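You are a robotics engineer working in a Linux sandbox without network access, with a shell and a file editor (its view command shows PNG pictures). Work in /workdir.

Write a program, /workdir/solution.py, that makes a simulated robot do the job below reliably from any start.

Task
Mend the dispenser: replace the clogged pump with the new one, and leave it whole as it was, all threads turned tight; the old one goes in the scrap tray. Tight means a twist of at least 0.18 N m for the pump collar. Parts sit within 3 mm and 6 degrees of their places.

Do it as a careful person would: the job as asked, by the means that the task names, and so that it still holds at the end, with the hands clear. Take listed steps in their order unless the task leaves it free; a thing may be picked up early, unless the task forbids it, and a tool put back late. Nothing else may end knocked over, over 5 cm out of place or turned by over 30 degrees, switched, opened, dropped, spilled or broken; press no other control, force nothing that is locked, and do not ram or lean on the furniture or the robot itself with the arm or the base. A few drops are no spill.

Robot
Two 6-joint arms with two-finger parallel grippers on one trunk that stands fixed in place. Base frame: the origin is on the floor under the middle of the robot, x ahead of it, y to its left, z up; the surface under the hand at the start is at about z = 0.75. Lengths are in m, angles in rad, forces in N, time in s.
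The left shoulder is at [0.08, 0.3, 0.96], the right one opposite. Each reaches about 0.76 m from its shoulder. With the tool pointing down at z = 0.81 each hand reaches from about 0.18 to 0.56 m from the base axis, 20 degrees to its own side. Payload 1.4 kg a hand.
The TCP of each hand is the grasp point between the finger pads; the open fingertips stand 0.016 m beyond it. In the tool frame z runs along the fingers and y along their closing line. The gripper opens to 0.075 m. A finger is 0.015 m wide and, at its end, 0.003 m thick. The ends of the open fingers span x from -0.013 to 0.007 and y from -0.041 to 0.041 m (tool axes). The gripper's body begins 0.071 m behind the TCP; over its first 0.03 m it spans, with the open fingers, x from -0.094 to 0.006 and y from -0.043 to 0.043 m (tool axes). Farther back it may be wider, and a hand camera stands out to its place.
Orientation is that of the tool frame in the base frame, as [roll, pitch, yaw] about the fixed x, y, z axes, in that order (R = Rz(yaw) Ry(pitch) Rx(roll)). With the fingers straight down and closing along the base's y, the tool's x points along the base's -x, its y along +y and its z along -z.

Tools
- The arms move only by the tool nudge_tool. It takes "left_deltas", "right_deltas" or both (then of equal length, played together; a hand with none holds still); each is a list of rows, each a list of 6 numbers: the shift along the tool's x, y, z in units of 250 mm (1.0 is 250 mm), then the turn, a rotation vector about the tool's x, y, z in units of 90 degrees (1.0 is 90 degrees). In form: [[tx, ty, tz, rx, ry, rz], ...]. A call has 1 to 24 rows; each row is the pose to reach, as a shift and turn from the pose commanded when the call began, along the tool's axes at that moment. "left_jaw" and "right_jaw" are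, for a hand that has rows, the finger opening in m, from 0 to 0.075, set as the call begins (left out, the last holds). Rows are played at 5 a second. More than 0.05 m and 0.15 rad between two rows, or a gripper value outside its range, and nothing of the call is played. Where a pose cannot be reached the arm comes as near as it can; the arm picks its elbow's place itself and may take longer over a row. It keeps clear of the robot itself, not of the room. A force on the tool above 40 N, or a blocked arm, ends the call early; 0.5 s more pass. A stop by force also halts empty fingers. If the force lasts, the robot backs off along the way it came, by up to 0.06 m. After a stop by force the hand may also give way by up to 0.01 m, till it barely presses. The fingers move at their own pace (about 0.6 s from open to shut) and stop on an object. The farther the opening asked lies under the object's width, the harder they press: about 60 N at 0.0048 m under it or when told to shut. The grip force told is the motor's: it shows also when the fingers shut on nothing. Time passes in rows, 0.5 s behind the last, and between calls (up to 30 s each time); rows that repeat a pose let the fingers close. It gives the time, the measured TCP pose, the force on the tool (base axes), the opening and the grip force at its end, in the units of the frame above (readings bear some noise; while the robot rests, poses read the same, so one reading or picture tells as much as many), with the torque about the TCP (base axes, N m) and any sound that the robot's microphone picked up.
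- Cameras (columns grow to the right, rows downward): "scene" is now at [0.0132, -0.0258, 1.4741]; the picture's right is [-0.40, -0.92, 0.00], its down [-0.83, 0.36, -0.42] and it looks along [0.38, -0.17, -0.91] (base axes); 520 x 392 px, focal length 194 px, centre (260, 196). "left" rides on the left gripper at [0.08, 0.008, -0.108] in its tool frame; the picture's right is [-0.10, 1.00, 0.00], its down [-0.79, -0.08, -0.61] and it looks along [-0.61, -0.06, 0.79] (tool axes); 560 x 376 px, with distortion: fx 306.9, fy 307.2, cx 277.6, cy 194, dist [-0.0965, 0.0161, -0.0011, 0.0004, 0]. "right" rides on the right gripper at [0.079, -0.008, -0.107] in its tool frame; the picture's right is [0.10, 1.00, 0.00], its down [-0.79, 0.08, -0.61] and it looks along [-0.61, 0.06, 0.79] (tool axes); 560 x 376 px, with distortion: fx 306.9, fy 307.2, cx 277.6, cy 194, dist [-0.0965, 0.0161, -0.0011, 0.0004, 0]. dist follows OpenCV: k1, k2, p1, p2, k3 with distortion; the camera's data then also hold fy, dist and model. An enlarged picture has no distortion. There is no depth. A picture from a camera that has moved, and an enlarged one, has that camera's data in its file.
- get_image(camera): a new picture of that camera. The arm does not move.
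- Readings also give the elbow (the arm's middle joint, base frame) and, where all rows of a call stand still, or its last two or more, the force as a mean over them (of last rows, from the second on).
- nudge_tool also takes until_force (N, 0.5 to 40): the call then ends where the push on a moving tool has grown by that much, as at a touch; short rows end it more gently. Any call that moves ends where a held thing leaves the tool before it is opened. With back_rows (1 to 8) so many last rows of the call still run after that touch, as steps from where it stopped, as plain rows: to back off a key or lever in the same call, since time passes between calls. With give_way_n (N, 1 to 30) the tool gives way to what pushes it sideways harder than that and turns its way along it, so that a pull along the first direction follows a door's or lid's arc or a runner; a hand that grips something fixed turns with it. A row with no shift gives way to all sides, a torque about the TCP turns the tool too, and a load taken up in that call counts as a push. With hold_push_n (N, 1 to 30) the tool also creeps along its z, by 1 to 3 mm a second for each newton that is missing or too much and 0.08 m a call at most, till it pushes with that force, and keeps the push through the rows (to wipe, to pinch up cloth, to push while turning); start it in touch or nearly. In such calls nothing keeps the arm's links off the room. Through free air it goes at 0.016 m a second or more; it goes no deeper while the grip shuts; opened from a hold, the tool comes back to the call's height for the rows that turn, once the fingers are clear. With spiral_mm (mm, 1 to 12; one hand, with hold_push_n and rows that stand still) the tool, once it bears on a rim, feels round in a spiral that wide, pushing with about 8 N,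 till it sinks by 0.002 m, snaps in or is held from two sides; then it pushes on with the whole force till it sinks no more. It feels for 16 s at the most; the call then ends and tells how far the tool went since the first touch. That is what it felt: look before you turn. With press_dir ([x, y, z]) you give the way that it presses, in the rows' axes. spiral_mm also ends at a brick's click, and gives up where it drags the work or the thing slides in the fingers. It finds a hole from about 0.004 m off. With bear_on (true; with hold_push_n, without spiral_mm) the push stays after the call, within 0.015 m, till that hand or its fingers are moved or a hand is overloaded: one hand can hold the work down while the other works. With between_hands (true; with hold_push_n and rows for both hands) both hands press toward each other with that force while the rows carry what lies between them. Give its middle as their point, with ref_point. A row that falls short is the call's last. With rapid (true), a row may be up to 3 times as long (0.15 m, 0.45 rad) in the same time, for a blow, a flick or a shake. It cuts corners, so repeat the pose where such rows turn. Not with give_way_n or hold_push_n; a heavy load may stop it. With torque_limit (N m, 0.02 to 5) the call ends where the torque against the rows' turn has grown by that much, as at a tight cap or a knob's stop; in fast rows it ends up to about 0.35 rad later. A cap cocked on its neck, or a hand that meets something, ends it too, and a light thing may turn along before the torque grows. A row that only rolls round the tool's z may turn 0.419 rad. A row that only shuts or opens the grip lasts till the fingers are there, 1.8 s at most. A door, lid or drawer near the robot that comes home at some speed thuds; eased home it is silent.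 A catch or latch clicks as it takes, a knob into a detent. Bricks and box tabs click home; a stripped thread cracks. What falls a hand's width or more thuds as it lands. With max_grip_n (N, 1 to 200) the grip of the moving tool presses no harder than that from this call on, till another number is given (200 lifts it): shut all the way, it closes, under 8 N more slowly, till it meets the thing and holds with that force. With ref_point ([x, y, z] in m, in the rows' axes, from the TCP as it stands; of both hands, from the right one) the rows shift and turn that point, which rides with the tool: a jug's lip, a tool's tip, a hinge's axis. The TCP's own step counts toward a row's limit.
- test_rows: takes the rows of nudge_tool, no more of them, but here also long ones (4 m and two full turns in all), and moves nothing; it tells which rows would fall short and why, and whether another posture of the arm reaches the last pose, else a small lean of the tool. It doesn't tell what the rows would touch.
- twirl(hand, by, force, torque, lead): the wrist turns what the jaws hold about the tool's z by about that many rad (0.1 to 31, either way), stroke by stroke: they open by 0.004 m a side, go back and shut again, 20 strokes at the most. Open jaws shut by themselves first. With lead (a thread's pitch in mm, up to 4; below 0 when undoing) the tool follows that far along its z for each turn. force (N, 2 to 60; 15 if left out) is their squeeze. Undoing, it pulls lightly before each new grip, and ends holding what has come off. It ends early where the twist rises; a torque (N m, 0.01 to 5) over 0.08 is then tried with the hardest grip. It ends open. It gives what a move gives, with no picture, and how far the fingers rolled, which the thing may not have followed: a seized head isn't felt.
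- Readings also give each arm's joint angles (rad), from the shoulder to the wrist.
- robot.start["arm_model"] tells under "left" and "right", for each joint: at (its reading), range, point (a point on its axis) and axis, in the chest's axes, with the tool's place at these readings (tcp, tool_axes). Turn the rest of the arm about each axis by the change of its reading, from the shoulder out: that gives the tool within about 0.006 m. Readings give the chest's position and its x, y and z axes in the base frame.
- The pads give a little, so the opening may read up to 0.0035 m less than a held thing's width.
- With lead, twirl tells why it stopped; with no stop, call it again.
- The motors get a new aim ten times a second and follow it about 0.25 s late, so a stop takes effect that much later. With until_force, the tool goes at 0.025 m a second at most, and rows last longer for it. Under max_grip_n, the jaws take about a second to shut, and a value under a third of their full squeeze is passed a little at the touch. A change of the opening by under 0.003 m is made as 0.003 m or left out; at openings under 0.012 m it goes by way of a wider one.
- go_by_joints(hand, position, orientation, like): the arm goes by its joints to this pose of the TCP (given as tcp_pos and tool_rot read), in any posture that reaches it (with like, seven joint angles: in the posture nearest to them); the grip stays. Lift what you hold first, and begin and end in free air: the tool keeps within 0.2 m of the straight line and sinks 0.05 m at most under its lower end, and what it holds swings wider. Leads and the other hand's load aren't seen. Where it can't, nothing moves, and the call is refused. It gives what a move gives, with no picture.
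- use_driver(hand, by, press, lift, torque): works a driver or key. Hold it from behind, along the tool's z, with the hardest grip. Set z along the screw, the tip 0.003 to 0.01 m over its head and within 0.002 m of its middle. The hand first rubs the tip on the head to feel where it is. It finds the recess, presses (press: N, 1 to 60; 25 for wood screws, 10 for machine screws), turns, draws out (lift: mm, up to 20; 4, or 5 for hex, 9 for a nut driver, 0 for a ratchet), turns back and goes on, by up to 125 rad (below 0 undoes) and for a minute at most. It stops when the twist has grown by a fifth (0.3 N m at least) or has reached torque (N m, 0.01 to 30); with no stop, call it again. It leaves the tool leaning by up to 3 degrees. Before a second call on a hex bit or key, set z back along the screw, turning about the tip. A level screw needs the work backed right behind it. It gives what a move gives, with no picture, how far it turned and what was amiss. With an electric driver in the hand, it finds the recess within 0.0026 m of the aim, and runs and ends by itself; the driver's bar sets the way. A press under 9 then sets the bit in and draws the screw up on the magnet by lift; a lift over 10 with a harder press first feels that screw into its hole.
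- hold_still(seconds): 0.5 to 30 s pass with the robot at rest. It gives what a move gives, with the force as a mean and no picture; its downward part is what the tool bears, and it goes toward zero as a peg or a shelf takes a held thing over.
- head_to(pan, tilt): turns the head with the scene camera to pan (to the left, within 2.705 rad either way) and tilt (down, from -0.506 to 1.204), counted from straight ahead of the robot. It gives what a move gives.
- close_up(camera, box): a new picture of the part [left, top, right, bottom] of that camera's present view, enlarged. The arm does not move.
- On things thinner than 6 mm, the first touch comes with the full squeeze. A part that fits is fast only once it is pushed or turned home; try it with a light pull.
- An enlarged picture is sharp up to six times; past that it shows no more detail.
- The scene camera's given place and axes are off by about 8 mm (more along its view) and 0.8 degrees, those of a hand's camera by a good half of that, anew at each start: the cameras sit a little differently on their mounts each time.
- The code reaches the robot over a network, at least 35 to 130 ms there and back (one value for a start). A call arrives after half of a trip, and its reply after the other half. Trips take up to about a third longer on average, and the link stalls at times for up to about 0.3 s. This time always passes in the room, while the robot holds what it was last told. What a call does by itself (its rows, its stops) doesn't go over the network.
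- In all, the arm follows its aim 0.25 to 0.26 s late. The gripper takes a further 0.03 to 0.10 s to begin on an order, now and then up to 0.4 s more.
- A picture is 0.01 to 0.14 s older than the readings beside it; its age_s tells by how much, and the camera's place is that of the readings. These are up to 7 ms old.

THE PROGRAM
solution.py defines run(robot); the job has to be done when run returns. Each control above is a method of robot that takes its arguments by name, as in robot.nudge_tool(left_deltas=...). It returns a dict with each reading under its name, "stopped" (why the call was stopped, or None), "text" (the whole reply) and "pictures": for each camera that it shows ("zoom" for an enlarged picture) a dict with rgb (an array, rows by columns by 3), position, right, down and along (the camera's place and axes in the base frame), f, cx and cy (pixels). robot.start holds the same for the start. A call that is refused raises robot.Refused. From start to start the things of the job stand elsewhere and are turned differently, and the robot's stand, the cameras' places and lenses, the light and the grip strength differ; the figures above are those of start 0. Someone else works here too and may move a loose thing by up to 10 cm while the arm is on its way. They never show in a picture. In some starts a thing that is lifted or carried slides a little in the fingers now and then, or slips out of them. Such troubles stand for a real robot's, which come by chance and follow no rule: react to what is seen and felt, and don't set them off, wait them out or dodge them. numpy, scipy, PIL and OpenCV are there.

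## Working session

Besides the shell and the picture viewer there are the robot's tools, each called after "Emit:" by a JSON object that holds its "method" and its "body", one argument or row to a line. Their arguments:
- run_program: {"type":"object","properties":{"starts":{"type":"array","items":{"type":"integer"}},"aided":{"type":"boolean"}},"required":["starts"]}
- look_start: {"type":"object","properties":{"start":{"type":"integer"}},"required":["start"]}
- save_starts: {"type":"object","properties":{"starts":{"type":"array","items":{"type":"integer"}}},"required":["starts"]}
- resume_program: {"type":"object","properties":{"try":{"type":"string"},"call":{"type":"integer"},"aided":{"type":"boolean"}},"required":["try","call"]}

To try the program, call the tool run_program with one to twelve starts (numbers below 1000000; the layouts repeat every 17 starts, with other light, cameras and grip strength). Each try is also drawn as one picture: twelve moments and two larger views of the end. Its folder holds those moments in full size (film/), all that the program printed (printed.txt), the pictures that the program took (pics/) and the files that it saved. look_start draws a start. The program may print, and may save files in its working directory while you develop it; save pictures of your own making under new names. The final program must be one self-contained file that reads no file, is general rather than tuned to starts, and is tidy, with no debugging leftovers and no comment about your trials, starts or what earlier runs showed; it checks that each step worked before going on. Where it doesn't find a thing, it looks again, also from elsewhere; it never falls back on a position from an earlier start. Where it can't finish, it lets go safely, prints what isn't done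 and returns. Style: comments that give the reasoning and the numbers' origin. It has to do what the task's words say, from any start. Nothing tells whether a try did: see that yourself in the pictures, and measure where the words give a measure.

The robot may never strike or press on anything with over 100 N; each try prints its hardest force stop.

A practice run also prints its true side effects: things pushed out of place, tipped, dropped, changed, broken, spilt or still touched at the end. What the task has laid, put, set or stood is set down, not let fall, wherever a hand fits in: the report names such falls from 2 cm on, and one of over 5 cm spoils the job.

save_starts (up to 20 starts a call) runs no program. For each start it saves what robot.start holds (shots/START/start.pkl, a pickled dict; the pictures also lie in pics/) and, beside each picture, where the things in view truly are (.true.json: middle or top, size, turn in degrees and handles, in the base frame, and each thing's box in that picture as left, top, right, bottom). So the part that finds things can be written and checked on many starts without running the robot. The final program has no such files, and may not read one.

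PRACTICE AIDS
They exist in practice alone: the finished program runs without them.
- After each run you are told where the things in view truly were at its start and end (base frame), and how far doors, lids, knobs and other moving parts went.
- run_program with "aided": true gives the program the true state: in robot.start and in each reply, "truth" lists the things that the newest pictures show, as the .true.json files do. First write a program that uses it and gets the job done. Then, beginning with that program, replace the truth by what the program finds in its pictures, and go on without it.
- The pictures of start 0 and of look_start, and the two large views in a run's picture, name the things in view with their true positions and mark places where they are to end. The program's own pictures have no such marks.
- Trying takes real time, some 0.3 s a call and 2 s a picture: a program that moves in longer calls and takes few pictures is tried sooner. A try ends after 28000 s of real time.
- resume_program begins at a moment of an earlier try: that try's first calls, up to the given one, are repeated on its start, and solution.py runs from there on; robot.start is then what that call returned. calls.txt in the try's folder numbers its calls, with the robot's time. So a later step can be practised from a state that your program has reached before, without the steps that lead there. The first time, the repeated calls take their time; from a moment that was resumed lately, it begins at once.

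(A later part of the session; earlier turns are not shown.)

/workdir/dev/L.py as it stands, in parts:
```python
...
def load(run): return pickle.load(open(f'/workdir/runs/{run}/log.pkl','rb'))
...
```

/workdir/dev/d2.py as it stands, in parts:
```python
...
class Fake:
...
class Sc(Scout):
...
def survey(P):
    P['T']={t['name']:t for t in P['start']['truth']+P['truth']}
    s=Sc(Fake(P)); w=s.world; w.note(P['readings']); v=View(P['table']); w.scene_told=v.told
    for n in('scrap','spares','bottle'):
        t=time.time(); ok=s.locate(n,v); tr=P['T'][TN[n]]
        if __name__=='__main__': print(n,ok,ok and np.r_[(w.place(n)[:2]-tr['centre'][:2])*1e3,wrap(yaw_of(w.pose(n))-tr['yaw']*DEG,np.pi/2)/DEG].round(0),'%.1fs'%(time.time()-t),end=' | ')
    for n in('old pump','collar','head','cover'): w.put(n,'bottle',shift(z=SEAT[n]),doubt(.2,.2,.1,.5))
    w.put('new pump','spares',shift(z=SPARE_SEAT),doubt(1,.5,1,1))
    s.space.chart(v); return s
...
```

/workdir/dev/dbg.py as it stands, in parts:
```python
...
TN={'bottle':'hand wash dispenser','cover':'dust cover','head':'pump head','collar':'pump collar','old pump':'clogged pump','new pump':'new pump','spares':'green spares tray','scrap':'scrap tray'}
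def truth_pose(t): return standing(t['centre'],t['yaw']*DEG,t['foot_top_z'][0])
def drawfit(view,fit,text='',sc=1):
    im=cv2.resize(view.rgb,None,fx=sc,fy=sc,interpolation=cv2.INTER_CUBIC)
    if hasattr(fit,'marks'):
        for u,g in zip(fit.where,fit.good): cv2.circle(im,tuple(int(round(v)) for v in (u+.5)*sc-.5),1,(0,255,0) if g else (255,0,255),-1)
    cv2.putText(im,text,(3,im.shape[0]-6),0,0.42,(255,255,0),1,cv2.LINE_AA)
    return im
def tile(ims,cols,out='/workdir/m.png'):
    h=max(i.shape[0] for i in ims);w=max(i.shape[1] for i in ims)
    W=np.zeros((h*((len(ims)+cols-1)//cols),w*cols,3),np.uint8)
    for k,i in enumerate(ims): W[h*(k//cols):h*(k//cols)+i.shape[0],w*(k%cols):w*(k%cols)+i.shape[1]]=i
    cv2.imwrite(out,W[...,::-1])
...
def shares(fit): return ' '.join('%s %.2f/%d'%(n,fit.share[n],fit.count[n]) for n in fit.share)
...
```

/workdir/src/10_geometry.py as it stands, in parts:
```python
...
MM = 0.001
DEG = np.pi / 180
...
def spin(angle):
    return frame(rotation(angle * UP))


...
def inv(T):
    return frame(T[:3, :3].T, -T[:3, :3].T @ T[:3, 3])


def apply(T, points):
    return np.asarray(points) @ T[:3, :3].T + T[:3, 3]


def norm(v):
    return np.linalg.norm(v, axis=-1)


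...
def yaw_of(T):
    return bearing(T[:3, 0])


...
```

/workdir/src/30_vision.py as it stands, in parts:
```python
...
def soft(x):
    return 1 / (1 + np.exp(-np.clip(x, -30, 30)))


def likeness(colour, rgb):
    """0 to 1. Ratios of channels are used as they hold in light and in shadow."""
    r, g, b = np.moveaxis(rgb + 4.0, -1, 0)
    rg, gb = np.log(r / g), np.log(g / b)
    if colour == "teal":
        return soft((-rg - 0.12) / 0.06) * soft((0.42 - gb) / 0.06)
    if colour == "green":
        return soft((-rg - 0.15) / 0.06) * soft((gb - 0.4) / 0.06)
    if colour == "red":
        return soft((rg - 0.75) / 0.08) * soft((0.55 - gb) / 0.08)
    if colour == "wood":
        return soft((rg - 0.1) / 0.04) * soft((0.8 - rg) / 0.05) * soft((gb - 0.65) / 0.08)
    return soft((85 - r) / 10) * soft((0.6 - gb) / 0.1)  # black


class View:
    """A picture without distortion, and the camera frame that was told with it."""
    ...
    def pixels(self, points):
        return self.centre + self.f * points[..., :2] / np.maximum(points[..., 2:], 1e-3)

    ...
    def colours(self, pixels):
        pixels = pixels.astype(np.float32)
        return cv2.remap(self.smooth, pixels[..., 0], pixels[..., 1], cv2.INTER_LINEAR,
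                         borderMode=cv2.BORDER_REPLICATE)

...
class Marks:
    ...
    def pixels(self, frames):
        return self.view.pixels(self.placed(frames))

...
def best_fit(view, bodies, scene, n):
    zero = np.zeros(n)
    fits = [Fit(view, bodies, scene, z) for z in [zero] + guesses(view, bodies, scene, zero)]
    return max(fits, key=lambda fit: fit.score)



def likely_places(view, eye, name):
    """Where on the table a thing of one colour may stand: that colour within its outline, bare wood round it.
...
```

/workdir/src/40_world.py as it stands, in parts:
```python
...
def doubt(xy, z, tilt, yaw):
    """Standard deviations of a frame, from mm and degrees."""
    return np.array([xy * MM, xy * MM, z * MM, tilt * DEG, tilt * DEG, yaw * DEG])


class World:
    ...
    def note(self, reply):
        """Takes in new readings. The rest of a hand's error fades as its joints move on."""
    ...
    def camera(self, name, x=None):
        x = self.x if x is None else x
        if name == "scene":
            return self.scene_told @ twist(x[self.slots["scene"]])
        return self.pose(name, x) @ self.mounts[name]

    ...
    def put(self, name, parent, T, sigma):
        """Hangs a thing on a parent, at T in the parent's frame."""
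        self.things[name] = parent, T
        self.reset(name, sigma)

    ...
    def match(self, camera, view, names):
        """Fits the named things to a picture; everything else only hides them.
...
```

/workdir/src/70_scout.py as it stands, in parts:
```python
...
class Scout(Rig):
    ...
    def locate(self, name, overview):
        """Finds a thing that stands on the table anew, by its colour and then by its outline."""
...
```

```bash
cd /workdir; cat dev/ex.py
```

```text
def look(g,cam,names,around=None,margin=0.012):
    v=g.picture(cam,around or names,margin); fit,basis=g.world.match(cam,v,names)
    if fit.score>10: g.world.accept(fit,basis)
    return fit
def on_table(w,n):
    w.observe(lambda x:(lambda T:np.r_[T[2,3]-TABLE_Z,T[2,:2]])(w.pose(n,x)),[.2*MM,.1*DEG,.1*DEG])
def gripped(w,h,n):
    w.rehang(n,h,doubt(1,.5,1,1)); w.loosen(h+' rest',doubt(1,.5,.3,.3))
    def f(x):
        T=inv(w.pose(h,x))@w.pose(n,x); a=T[:3,2]; p=T[:3,3]-a*(a@T[:3,3])
        return np.r_[p[1],a[1]]
    w.observe(f,[.5*MM,1*DEG])
def run(robot):
    g=Rig(robot); w=g.world; T={t['name']:t for t in robot.start['truth']}; Z=0*UP
    _mv=g.move
    def mv(h,goal,**k):
        r=_mv(h,goal,**k)
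        if not r or norm(g.wrench(h)[:3])>15: raise Trouble('force')
        return r
    g.move=mv
    for h in HANDS: Log.say('mount',w.fit_mount(h,g.full[h]))
    for n in('bottle','spares','scrap'): w.put(n,None,truth_pose(T[TN[n]]),doubt(2,.3,.1,2))
    for n in('old pump','collar','head','cover'): w.put(n,'bottle',shift(z=SEAT[n]),doubt(.01,.01,.01,.01))
    w.put('new pump','spares',shift(z=.008),doubt(1,.5,1,1))
    for h,sg in(('left',1),('right',-1)):
        p=w.place(h); g.move(h,tool([p[0],p[1],.96],0,5*DEG)); g.move(h,tool([.30,.3*sg,.96],0,20*DEG))
    B=w.place('bottle'); nat=bearing(B-[.06,-.3,0]); H=lambda:nat+wrap(yaw_of(w.pose('bottle'))-nat,np.pi/2)
    hold=lambda back,z=.076:tool(w.place('bottle')+z*UP-back*toward(H()),H(),78*DEG)
    fam=lambda:w.family('bottle')
    def grab():
        g.move('right',hold(.14,.12)); look(g,'right',fam(),margin=.04); look(g,'right',fam())
        g.move('right',hold(.075,.085)); look(g,'right',fam()); g.settle('right',hold(.065)); look(g,'right',fam())
        g.move('right',hold(.023),pace=.015); g.settle('right',hold(.023))
        g.jaws('right',0,40); gripped(w,'right','bottle'); look(g,'right',fam()); tell(g,'bottle')
    grab()
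    carry=lambda h,n,goal:goal@inv(w.between(h,n))
    g.move('right',carry('right','bottle',shift(z=.02)@w.pose('bottle')),load=-4.5*UP,pace=.01); look(g,'right',fam()); tell(g,'bottle')
    spot=np.array([.345,.07]); turn=35*DEG-H(); yaw=yaw_of(w.pose('bottle'))+turn; nat=35*DEG
    goal=carry('right','bottle',standing(spot,yaw,.77)); g.move('right',goal,pace=.015); g.settle('right',goal,.002); look(g,'right',fam()); tell(g,'bottle')
    goal=carry('right','bottle',standing(spot,yaw)); g.move('right',goal,pace=.005); g.move('right',goal,load=6*UP,pace=.01)
    w.rehang('bottle',None,doubt(1,3,2,1)); on_table(w,'bottle'); w.loosen('right rest',doubt(2,2,1,1)); look(g,'right',fam()); tell(g,'bottle')
    HL=bearing(spot-[.06,.3])+20*DEG; at=lambda n,z,lean,back=0:tool(apply(w.pose(n),[0,0,z])-back*toward(HL),HL,lean*DEG)
    def pull(n):
        T0=w.pose('left')
        for F in range(3,22,3):
            g.move('left',shift(z=.002)@T0,load=-F*UP,pace=.005); g.call('get_image',camera='left'); tell(g,n)
            if w.place('left')[2]>T0[2,3]+.008: break
    def park(n,xy,jaw):
        HP=bearing(np.array(xy)-[.06,.3]); yaw=yaw_of(w.pose(n))+HP-HL; z=w.place(n)[2]
        g.move('left',carry('left',n,standing(xy,yaw,z-.03)),load=Z); g.move('left',carry('left',n,standing(xy,yaw,.765))); look(g,'left',[n])
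        g.move('left',carry('left',n,standing(xy,yaw,.747)),pace=.004); look(g,'left',[n]); tell(g,n)
        g.jaws('left',jaw); w.rehang(n,None,doubt(1,3,2,1)); on_table(w,n); look(g,'left',[n]); tell(g,n)
        g.move('left',shift(z=.05)@w.pose('left'),load=Z); look(g,'left',[n]); p=w.place('left'); g.move('left',shift(z=.965-p[2])@w.pose('left'))
    # cover
    Log.say('COVER')
    g.move('left',at('cover',.125,12,.06)); look(g,'left',fam(),margin=.04); look(g,'left',fam())
    g.move('left',at('cover',.11,12)); look(g,'left',fam()); g.settle('left',at('cover',.105,12))
    g.move('left',at('cover',.072,12),pace=.015,jaw=.066); look(g,'left',fam()); g.settle('left',at('cover',.072,12))
    g.jaws('left',0,15); gripped(w,'left','cover'); look(g,'left',fam()); pull('cover')
    g.move('left',carry('left','cover',w.pose('bottle')@shift(z=.12)),load=Z,pace=.01);g.move('left',carry('left','cover',w.pose('bottle')@shift(z=.178)),pace=.015)
    look(g,'left',['cover']); look(g,'left',fam()); look(g,'right',fam()); tell(g,'bottle','cover')
    park('cover',[.27,.19],.07)
    # head
    Log.say('HEAD')
    HL=HL+wrap(yaw_of(w.pose('head'))+np.pi/2-HL,np.pi); Log.say('HL',HL/DEG)
    g.move('left',at('head',.065,12,.02),jaw=.04); look(g,'left',fam()); look(g,'left',fam(),['head','collar'])
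    g.move('left',at('head',.045,12)); g.settle('left',at('head',.045,12)); look(g,'left',fam(),['head','collar'])
    g.move('left',at('head',.02,12),pace=.01); look(g,'left',fam(),['head','collar']); g.settle('left',at('head',.02,12))
    g.jaws('left',0,25); gripped(w,'left','head'); look(g,'left',fam()+['head'],['head','collar']); pull('head')
    g.move('left',carry('left','head',w.pose('bottle')@shift(z=.19)),load=Z,pace=.015); look(g,'left',['head']); look(g,'left',fam(),['collar']); tell(g,'bottle','head')
    park('head',[.275,.315],.04)
    # collar
    Log.say('COLLAR')
    N=bearing(spot-[.06,.3]); HL=-25*DEG
    def j6(): J=w.chains['left'].forward(w.q['left'])[2]; return (J.T@g.wrench('left'))[5]
    g.move('left',at('collar',.10,0,.02),jaw=.05); look(g,'left',fam()); g.settle('left',at('collar',.07,0)); look(g,'left',fam(),['collar'],.03)
    g.move('left',at('collar',.02,0),pace=.01); look(g,'left',fam(),['collar'],.03); g.settle('left',at('collar',.02,0)); look(g,'right',fam(),['collar'],.03)
    for k in range(18):
        g.jaws('left',0,30); z0=w.place('left')[2]
        if k==0:
            for i in range(8):
                g.command('left',g.aim['left']@spin(-1.5*DEG)); r=g.call('hold_still',seconds=.5)
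                Log.say('   j6 %.3f lag %.2f'%(j6(),untwist(inv(w.read['left'])@g.aim['left'])[5]/DEG))
        HL=65*DEG; g.move('left',at('collar',.021,0),pace=.02)
        g.move('left',w.pose('left'),load=-3*UP)
        g.call('close_up',camera='right',box=[170,170,390,318]); tell(g,'collar')
        if w.place('left')[2]>z0+.006: break
        g.move('left',at('collar',.021,0),load=Z); g.jaws('left',.048); HL=-25*DEG; g.move('left',at('collar',.021,0),pace=.02); g.settle('left',at('collar',.021,0),.0015)
    if not .03<g.world.width('left')<.042: raise Trouble('lost')
    w.put('collar','left',inv(at('collar',.02,0))@w.pose('collar'),doubt(2,3,2,1)); look(g,'left',['collar'])
    g.move('left',carry('left','collar',w.pose('bottle')@shift(z=.168)),load=Z,pace=.01) if 0 else g.move('left',shift(z=.055)@at('bottle',.127,0),load=Z,pace=.01)
    look(g,'left',['collar']); look(g,'left',fam()); g.call('close_up',camera='right',box=[170,170,390,318]); tell(g,'collar','old pump')
    park('collar',[.275,.385],.05)
    g.move('left',tool([.28,.28,.96],0,15*DEG))
    # old pump
    Log.say('OLD')
    g.move('right',w.pose('right'),load=Z); g.jaws('right',.075); w.loosen('right rest',doubt(2,2,1,1)); g.move('right',hold(.08,.085),load=Z); look(g,'right',fam()); 
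    side=lambda back,z=.118:tool(apply(w.pose('old pump'),[0,0,z])-back*toward(H()),H(),88*DEG)
    g.move('right',side(.06),jaw=.03); look(g,'right',fam()); g.settle('right',side(.04)); look(g,'right',fam()); g.call('close_up',camera='right',box=[200,60,360,167])
    g.move('right',side(0),pace=.01); g.settle('right',side(0)); look(g,'right',fam()); g.jaws('right',0,15); gripped(w,'right','old pump')
    for k in range(4):
        g.move('right',carry('right','old pump',w.pose('bottle')@shift(z=.021+.03*(k+1))),pace=.01); g.call('get_image',camera='right'); tell(g,'old pump','bottle')
    g.call('close_up',camera='left',box=[0,60,300,260])
    S=w.pose('scrap'); natS=bearing(S[:3,3]-[.06,-.3,0]); HS=natS+wrap(yaw_of(S)-natS,np.pi)
    lay=lambda z:tool(S[:3,3]+z*UP+.05*toward(HS),HS,-2*DEG)
    g.move('right',shift(-.02,-.15,0)@w.pose('right')); g.move('right',lay(.14)); look(g,'right',['scrap'],margin=.04); S=w.pose('scrap'); g.move('right',lay(.05)); look(g,'right',['scrap']); S=w.pose('scrap'); g.settle('right',lay(.035))
    g.move('right',lay(.02),pace=.004); g.call('get_image',camera='right'); tell(g,'old pump'); g.jaws('right',.03); w.rehang('old pump',None,doubt(3,3,3,3)); g.move('right',lay(.14),load=Z); g.call('get_image',camera='right'); tell(g,'old pump')
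    g.move('right',hold(.14,.12),jaw=.075); look(g,'right',fam(),margin=.04); g.move('right',hold(.09,.10)); look(g,'right',fam())
    # new pump
    Log.say('NEW')
    HL=bearing(w.place('new pump')-[.06,.3,0]); sp=['spares','new pump']
    g.move('left',at('new pump',.18,30,.05),jaw=.03); look(g,'left',sp,margin=.03); look(g,'left',sp)
    g.move('left',at('new pump',.16,30,.015)); look(g,'left',sp); g.call('close_up',camera='left',box=[190,60,370,180])
    g.move('left',at('new pump',.124,30),pace=.01); g.settle('left',at('new pump',.124,30)); look(g,'left',sp); g.jaws('left',0,15); gripped(w,'left','new pump')
    g.move('left',shift(z=.05)@w.pose('left'),pace=.01); g.move('left',shift(z=.075)@w.pose('left'),pace=.01); look(g,'left',['new pump']); tell(g,'new pump')
    yaw=yaw_of(w.pose('new pump'))+N-HL; over=lambda n,z:carry('left',n,standing(w.place('bottle'),yaw,TABLE_Z+z))
    g.move('left',over('new pump',.135)); g.settle('left',over('new pump',.13)); look(g,'left',['new pump','bottle']); g.call('get_image',camera='right'); g.settle('left',over('new pump',.13)); tell(g,'new pump','bottle')
    g.move('left',over('new pump',.06),pace=.01); look(g,'right',['new pump','bottle']); g.settle('left',over('new pump',.06)); tell(g,'new pump')
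    g.move('left',over('new pump',.035),pace=.004);  g.call('get_image',camera='right'); tell(g,'new pump');g.move('left',over('new pump',.018),pace=.004); g.call('get_image',camera='right'); tell(g,'new pump')
    g.jaws('left',.03); w.put('new pump','bottle',shift(z=.021),doubt(.5,.5,.5,1)); g.move('left',shift(z=.06)@w.pose('left'),load=Z); look(g,'left',fam()); tell(g,'new pump','bottle')
    g.move('left',tool([.28,.28,.96],0,10*DEG),jaw=.05)
    grab(); g.move('right',w.pose('right'),load=6*UP,pace=.01); w.rehang('bottle',None,doubt(1,3,2,1)); on_table(w,'bottle'); w.loosen('right rest',doubt(2,2,1,1)); look(g,'right',fam())
    # collar on
    Log.say('COLLAR ON')
    def fetch(n,z,lean,jaw,F):
        g.move('left',at(n,z+.08,lean,.02),jaw=jaw); look(g,'left',[n],margin=.03); g.settle('left',at(n,z+.035,lean)); look(g,'left',[n])
        g.move('left',at(n,z,lean),pace=.01); look(g,'left',[n]); g.settle('left',at(n,z,lean)); g.jaws('left',0,F); gripped(w,'left',n); look(g,'left',[n]); tell(g,n)
        g.move('left',shift(z=.93-w.place(n)[2])@w.pose('left')); look(g,'left',[n]); tell(g,n)
    HL=0; fetch('collar',.02,0,.05,20); yaw=yaw_of(w.pose('collar'))+65*DEG-HL
    g.move('left',over('collar',.175)); look(g,'left',fam()+['collar'],['collar','bottle']); g.settle('left',over('collar',.165)); look(g,'left',fam()+['collar'],['collar','bottle']); tell(g,'collar','bottle')
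    g.move('left',over('collar',.14),pace=.005); g.settle('left',over('collar',.135)); look(g,'right',fam()+['collar'],['collar'],.02); look(g,'left',fam()+['collar'],['collar'],.03); g.settle('left',over('collar',.128)); tell(g,'collar','bottle')
    g.move('left',over('collar',.115),pace=.004); g.move('left',over('collar',.113),load=4*UP,pace=.005); g.call('close_up',camera='right',box=[170,170,390,318]); tell(g,'collar')
    for k in range(18):
        for i in range(11):
            g.command('left',g.aim['left']@inv(g.aim['left'])@frame(p=w.read['left'][:3,3])@frame(rotation(-10*DEG*w.read['left'][:3,2]*-1))@frame(p=-w.read['left'][:3,3])@g.aim['left'],pace=.008)
            lag=untwist(inv(w.read['left'])@g.aim['left'])[5]/DEG; Log.say('   j6 %.3f lag %.2f'%(j6(),lag))
            if abs(lag)>2.5: break
        g.call('close_up',camera='right',box=[170,170,390,318]); tell(g,'collar','bottle')
        z=w.place('left')[2]; g.move('left',w.pose('left'),load=Z); g.jaws('left',.048)
        if abs(lag)>2.5: break
        HL=65*DEG; g.move('left',at('bottle',z-TABLE_Z,0),pace=.02); g.settle('left',at('bottle',z-TABLE_Z,0),.0015); g.jaws('left',0,30); g.move('left',w.pose('left'),load=3*UP)
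    w.put('collar','bottle',shift(z=.107),doubt(.2,1,.5,1)); g.move('left',shift(z=.07)@w.pose('left'),pace=.01); look(g,'left',fam())
```

```bash
cd /workdir/dev; cat > d3.py <<'E'
from L import *
ims=[]
for f in sorted(glob.glob('../runs/015*/scan.pkl')):
    P=pickle.load(open(f,'rb')); T={t['name']:t for t in P['start']['truth']+P['truth']}
    v=View(P['table']); print(f, T[TN['bottle']]['centre'],T[TN['bottle']]['yaw'],[ (np.round(t[:2,3],3).tolist(),round(yaw_of(t)/DEG)) for t in likely_places(v,v.told,'bottle')])
    vb=View(P['bottle']); ims.append(cv2.resize(vb.rgb,None,fx=.6,fy=.6)); 
    ims.append(cv2.resize(np.uint8(255*np.dstack([likeness('wood',vb.smooth),likeness('teal',vb.smooth),likeness('green',vb.smooth)])),None,fx=.6,fy=.6))
tile(ims,4)
E
python3 d3.py
```

```text
../runs/015_start17/scan.pkl [0.384, -0.127, 0.81] -57.0 [([0.375, -0.125], 30), ([0.543, -0.02], 30), ([0.55, -0.111], 30)]
../runs/015_start26/scan.pkl [0.505, 0.114, 0.81] -49.0 [([0.599, -0.545], 75), ([0.571, -0.496], 90), ([0.627, -0.503], 0)]
../runs/015_start27/scan.pkl [0.462, 0.227, 0.81] -67.0 [([0.585, -0.482], 75), ([0.529, -0.475], 75), ([0.452, 0.232], 30)]
../runs/015_start28/scan.pkl [0.531, 0.244, 0.81] -48.0 [([0.515, -0.468], 75), ([0.578, -0.475], 75), ([0.55, 0.26], 30)]
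../runs/015_start31/scan.pkl [0.451, 0.198, 0.81] -114.0 [([0.438, -0.503], 75), ([0.466, -0.461], 0), ([0.438, 0.204], 75)]
../runs/015_start33/scan.pkl [0.364, 0.158, 0.81] -74.0 [([0.34, 0.155], 30), ([0.508, -0.559], 75), ([0.438, -0.552], 75)]
```

View /workdir/m.png

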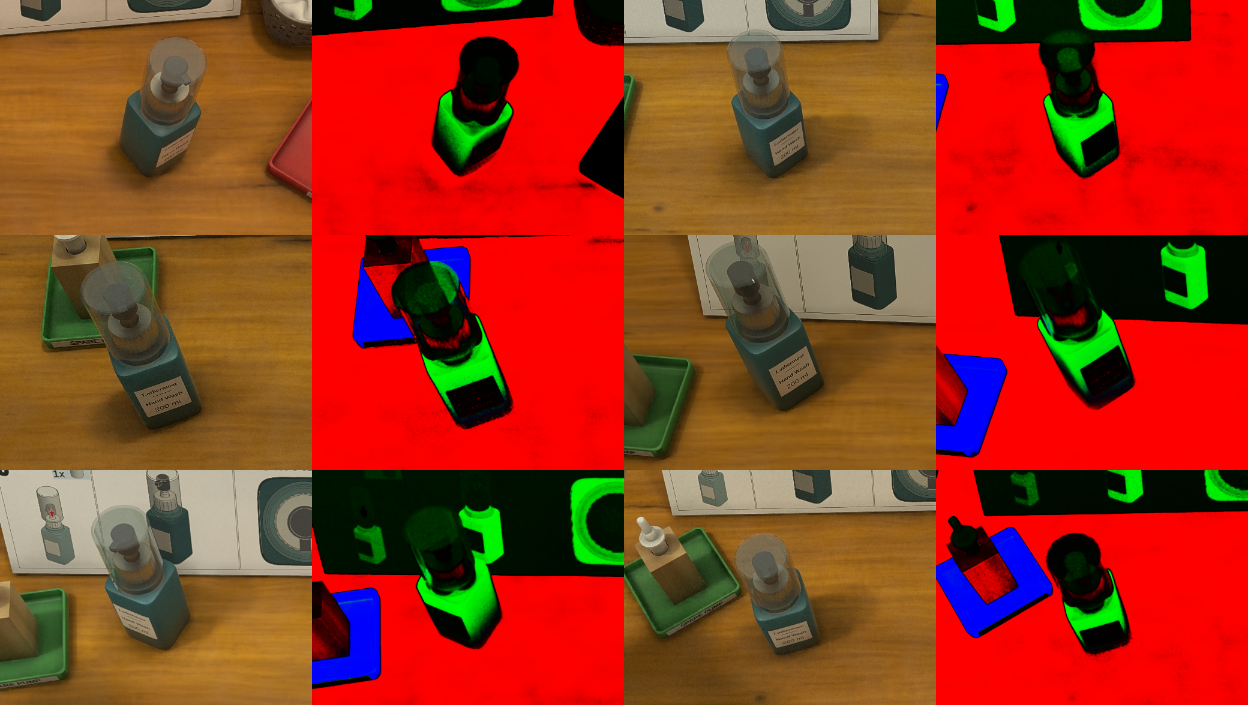

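```bash
cd /workdir/dev; cat > d4.py <<'E'
from L import *
ims=[]
for f in sorted(glob.glob('../runs/015*/scan.pkl')):
    P=pickle.load(open(f,'rb')); T={t['name']:t for t in P['start']['truth']+P['truth']}
    v=View(P['table']); 
    if len(ims)<4: ims+= [v.rgb,np.uint8(255*np.dstack([likeness('wood',v.smooth),likeness('teal',v.smooth),likeness('green',v.smooth)]))]
    vb=View(P['bottle']); B=truth_pose(T[TN['bottle']])
    # colours down the corner nearest to camera
    c=max([(27*a,27*b) for a in(-1,1) for b in(-1,1)],key=lambda c:-norm(apply(B,[c[0]*MM,c[1]*MM,0])-vb.told[:3,3]))
    pts=np.array([[c[0]*MM*.9,c[1]*MM*.9,z*MM] for z in(15,25,40,60,80)])
    col=vb.colours(vb.pixels(apply(inv(vb.told),apply(B,pts)))[None])[0]+4
    print(f[-18:-9],[(round(float(np.log(r/g)),2),round(float(np.log(g/b)),2),int(g)) for r,g,b in col])
tile(ims,2)
E
python3 d4.py
```

```text
5_start17 [(0.05, 0.38, 43), (-0.03, 0.3, 47), (-0.13, 0.25, 52), (-0.19, 0.21, 56), (-0.29, 0.17, 58)]
5_start26 [(0.14, 0.49, 34), (-0.01, 0.39, 43), (0.16, 0.26, 100), (0.16, 0.24, 113), (0.0, 0.25, 66)]
5_start27 [(0.39, 1.04, 63), (0.39, 0.98, 64), (0.38, 1.01, 73), (0.39, 1.03, 82), (0.38, 1.3, 104)]
5_start28 [(0.41, 1.23, 58), (0.1, 0.62, 36), (0.16, 0.5, 48), (0.21, 0.33, 99), (0.19, 0.31, 101)]
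5_start31 [(0.23, 0.74, 47), (0.11, 0.49, 54), (-0.02, 0.34, 59), (-0.15, 0.22, 63), (-0.24, 0.16, 68)]
5_start33 [(0.2, 0.43, 66), (0.14, 0.37, 70), (0.08, 0.39, 71), (0.04, 0.33, 72), (-0.01, 0.29, 72)]
```

View /workdir/m.png

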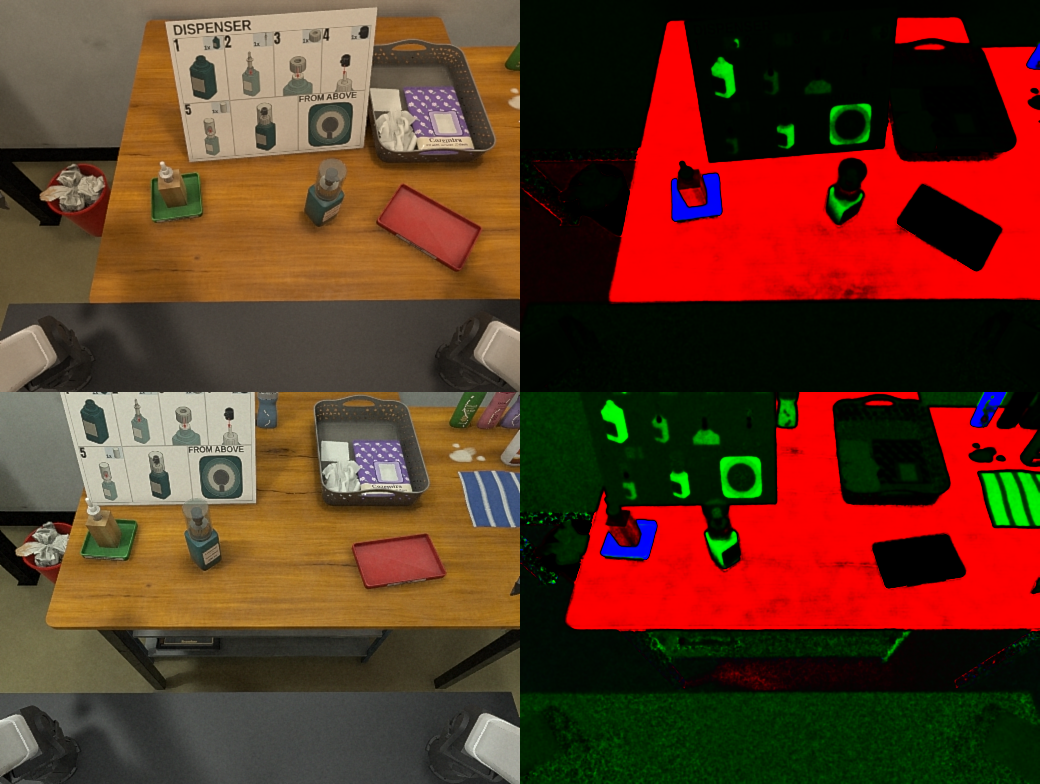

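```bash
cd /workdir/dev; cat > d5.py <<'E'
from L import *
for k in range(17):
    S=pickle.load(open(f'../shots/{k}/start.pkl','rb')); out=[]
    for c in('scene','left','right'):
        v=View(S['pictures'][c]); r,g,b=np.moveaxis(v.smooth+4,-1,0); m=likeness('wood',v.smooth)>.5
        rg,gb=np.log(r/g),np.log(g/b)
        grey=(abs(rg-.1)<.2)&(abs(gb-.15)<.25)&(g>70)
        out.append('%s %.2f wood %.2f %.2f g%3d grey %.2f %.2f'%(c[0],m.mean(),np.median(rg[m]),np.median(gb[m]),np.median(g[m]),np.median(rg[grey]) if grey.any() else 0,np.median(gb[grey]) if grey.any() else 0))
    print(k,' | '.join(out))
E
python3 d5.py
```

```text
0 s 0.09 wood 0.42 1.02 g 94 grey 0.04 0.16 | l 0.37 wood 0.50 1.03 g119 grey 0.15 0.23 | r 0.41 wood 0.43 1.10 g111 grey 0.09 0.19
1 s 0.13 wood 0.41 0.95 g 97 grey 0.04 0.10 | l 0.45 wood 0.35 0.87 g103 grey 0.01 0.10 | r 0.49 wood 0.38 0.96 g109 grey 0.01 0.09
2 s 0.17 wood 0.37 0.97 g104 grey 0.01 0.11 | l 0.40 wood 0.38 0.90 g113 grey 0.04 0.16 | r 0.48 wood 0.37 1.05 g107 grey 0.02 0.12
3 s 0.12 wood 0.41 1.02 g 93 grey 0.03 0.14 | l 0.39 wood 0.39 0.90 g127 grey 0.04 0.17 | r 0.47 wood 0.40 1.04 g108 grey 0.05 0.16
4 s 0.12 wood 0.43 1.01 g108 grey 0.05 0.14 | l 0.54 wood 0.32 0.88 g109 grey -0.01 0.13 | r 0.52 wood 0.40 1.03 g111 grey 0.03 0.12
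5 s 0.10 wood 0.35 0.96 g105 grey -0.01 0.12 | l 0.39 wood 0.34 0.90 g108 grey -0.01 0.14 | r 0.49 wood 0.34 1.00 g133 grey -0.01 0.12
6 s 0.10 wood 0.41 1.05 g103 grey 0.03 0.19 | l 0.39 wood 0.36 0.98 g 99 grey 0.02 0.17 | r 0.48 wood 0.40 1.07 g114 grey 0.03 0.16
7 s 0.16 wood 0.43 1.06 g 93 grey 0.06 0.18 | l 0.43 wood 0.40 0.98 g101 grey 0.06 0.14 | r 0.45 wood 0.40 1.07 g104 grey 0.05 0.13
8 s 0.15 wood 0.38 0.96 g 95 grey 0.02 0.11 | l 0.26 wood 0.38 0.88 g108 grey 0.05 0.12 | r 0.49 wood 0.39 1.01 g105 grey 0.03 0.11
9 s 0.13 wood 0.42 1.03 g 98 grey 0.04 0.12 | l 0.49 wood 0.40 1.00 g123 grey 0.05 0.16 | r 0.59 wood 0.38 1.04 g117 grey 0.02 0.13
10 s 0.12 wood 0.39 0.97 g117 grey 0.03 0.10 | l 0.49 wood 0.35 0.93 g155 grey 0.02 0.12 | r 0.54 wood 0.38 0.95 g131 grey 0.03 0.06
11 s 0.09 wood 0.35 0.92 g111 grey -0.01 0.11 | l 0.57 wood 0.34 0.93 g114 grey -0.00 0.12 | r 0.43 wood 0.27 0.91 g160 grey -0.04 0.04
12 s 0.17 wood 0.37 1.06 g102 grey 0.00 0.18 | l 0.29 wood 0.36 1.02 g108 grey 0.02 0.18 | r 0.43 wood 0.40 1.10 g116 grey 0.05 0.19
13 s 0.12 wood 0.43 1.07 g 91 grey 0.05 0.19 | l 0.42 wood 0.36 0.96 g 99 grey 0.02 0.18 | r 0.46 wood 0.40 1.09 g120 grey 0.04 0.17
14 s 0.13 wood 0.33 0.92 g102 grey -0.03 0.10 | l 0.55 wood 0.31 0.88 g120 grey -0.02 0.11 | r 0.46 wood 0.32 1.00 g106 grey -0.02 0.10
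15 s 0.10 wood 0.41 1.01 g 96 grey 0.03 0.14 | l 0.39 wood 0.39 0.92 g107 grey 0.05 0.14 | r 0.46 wood 0.46 1.11 g104 grey 0.10 0.16
16 s 0.10 wood 0.45 1.03 g108 grey 0.09 0.16 | l 0.27 wood 0.46 0.99 g102 grey 0.12 0.18 | r 0.41 wood 0.44 1.11 g120 grey 0.10 0.18
```

```bash
cd /workdir; python3 - <<'E'
p='src/30_vision.py'; s=open(p).read()
s=s.replace('''    if colour == "teal":
        return soft((-rg - 0.12) / 0.06) * soft((0.42 - gb) / 0.06)
''','''    if colour == "teal":  # toward its foot it takes on some of the table's colour
        return soft((0.24 - np.abs(gb - rg - 0.48)) / 0.04) * soft((0.62 - gb) / 0.06) * soft((0.24 - rg) / 0.04)
''')
s=s.replace("fit.score)\n\n\n\ndef likely","fit.score)\n\n\ndef likely")
open(p,'w').write(s)
E
cd dev; python3 d3.py; python3 d2.py; cp ../m.png ../m2.png; python3 d3.py >/dev/null
```

```text
../runs/015_start17/scan.pkl [0.384, -0.127, 0.81] -57.0 [([0.368, -0.118], 75), ([0.263, 0.337], 0), ([0.529, -0.02], 120)]
../runs/015_start26/scan.pkl [0.505, 0.114, 0.81] -49.0 [([0.494, 0.134], 30), ([0.382, 0.463], 0), ([0.326, 0.442], 0)]
../runs/015_start27/scan.pkl [0.462, 0.227, 0.81] -67.0 [([0.452, 0.232], 30), ([0.41, 0.204], 30), ([0.641, 0.19], 45)]
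../runs/015_start28/scan.pkl [0.531, 0.244, 0.81] -48.0 [([0.543, 0.253], 30), ([0.494, 0.239], 30), ([0.606, -0.006], 0)]
../runs/015_start31/scan.pkl [0.451, 0.198, 0.81] -114.0 [([0.438, 0.197], 15), ([0.305, 0.491], 60), ([0.501, 0.022], 0)]
../runs/015_start33/scan.pkl [0.364, 0.158, 0.81] -74.0 [([0.347, 0.155], 30), ([0.27, 0.386], 45), ([0.221, 0.365], 0)]
scrap True [ 4. -3.  0.] 0.8s | spares True [-2. -2.  1.] 0.5s | bottle False False 1.1s | Traceback (most recent call last):
  File "/workdir/dev/d2.py", line 22, in <module>
    s=survey(pickle.load(open(f,'rb'))); print()
  File "/workdir/dev/d2.py", line 18, in survey
    s.space.chart(v); return s
    ~~~~~~~~~~~~~^^^
  File "/workdir/src/50_space.py", line 41, in chart
    for solid, T in world.bulk(name):
                    ~~~~~~~~~~^^^^^^
  File "/workdir/src/40_world.py", line 177, in bulk
    return [(solid, self.pose(name)) for solid in SHAPES[name]]
                    ~~~~~~~~~^^^^^^
  File "/workdir/src/40_world.py", line 92, in pose
    return self.pose(parent, x) @ T @ twist(x[self.slots[name]])
           ~~~~~~~~~^^^^^^^^^^^
  File "/workdir/src/40_world.py", line 91, in pose
    parent, T = self.things[name]
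                ~~~~~~~~~~~^^^^^^
KeyError: 'bottle'
```

View /workdir/m.png

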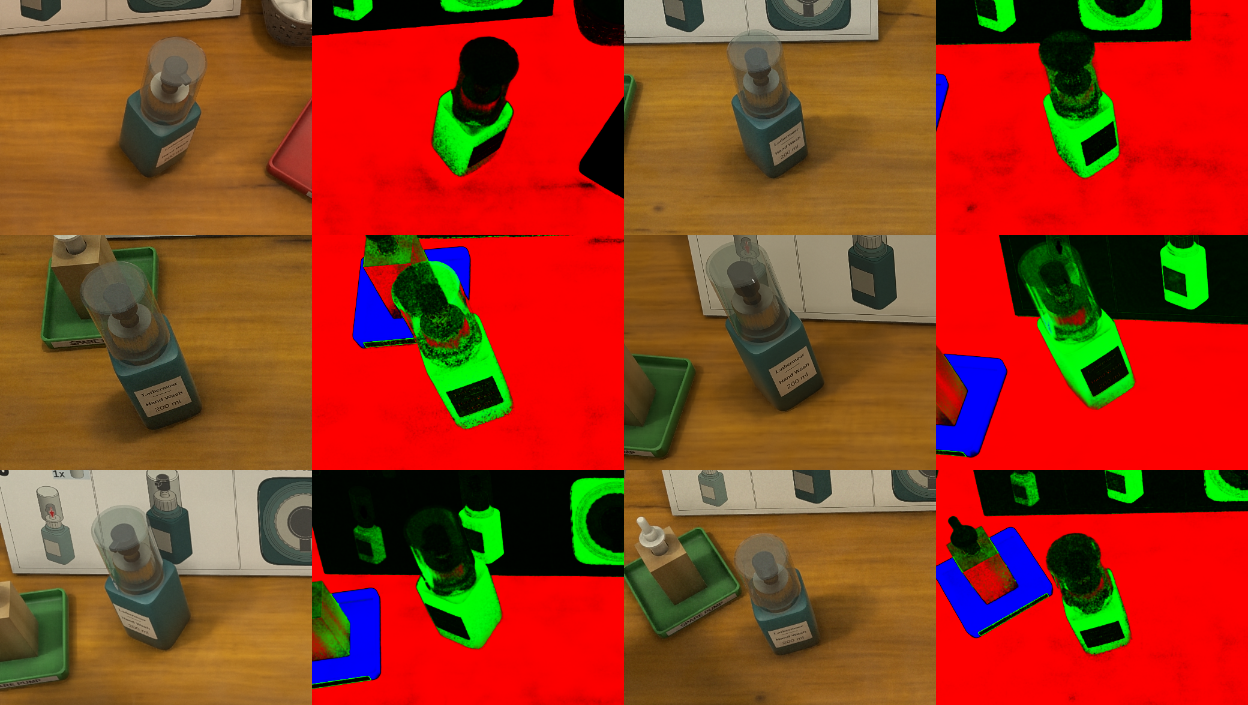

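```bash
cd /workdir/dev; cat > d6.py <<'E'
from d2 import *
ims=[]
for f in sorted(glob.glob('../runs/015*/scan.pkl')):
    P=pickle.load(open(f,'rb')); P['T']={t['name']:t for t in P['start']['truth']+P['truth']}
    s=Sc(Fake(P)); w=s.world; w.note(P['readings']); v=View(P['table']); w.scene_told=v.told
    for n in('scrap','spares'): s.locate(n,v)
    T=next(likely_places(v,w.camera('scene'),'bottle')); vb=View(P['bottle']); res=[]
    for d in(-30,0,30):
        w.put('bottle',None,T@spin(d*DEG),doubt(10,.3,.1,10)); fit,b=w.match('scene',vb,['bottle']); res.append(fit)
    fit=max(res,key=lambda f:f.score); print([ (round(f.score),round(f.found,2)) for f in res])
    ims.append(cv2.resize(drawfit(vb,fit,shares(fit)),None,fx=.8,fy=.8))
tile(ims,3)
E
python3 d6.py
```

```text
[(35, np.float64(0.42)), (20, np.float64(0.27)), (28, np.float64(0.35))]
[(31, np.float64(0.4)), (50, np.float64(0.6)), (31, np.float64(0.39))]
[(34, np.float64(0.38)), (64, np.float64(0.66)), (33, np.float64(0.37))]
[(34, np.float64(0.37)), (57, np.float64(0.58)), (33, np.float64(0.35))]
[(39, np.float64(0.48)), (26, np.float64(0.32)), (36, np.float64(0.48))]
[(22, np.float64(0.29)), (45, np.float64(0.58)), (21, np.float64(0.28))]
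```

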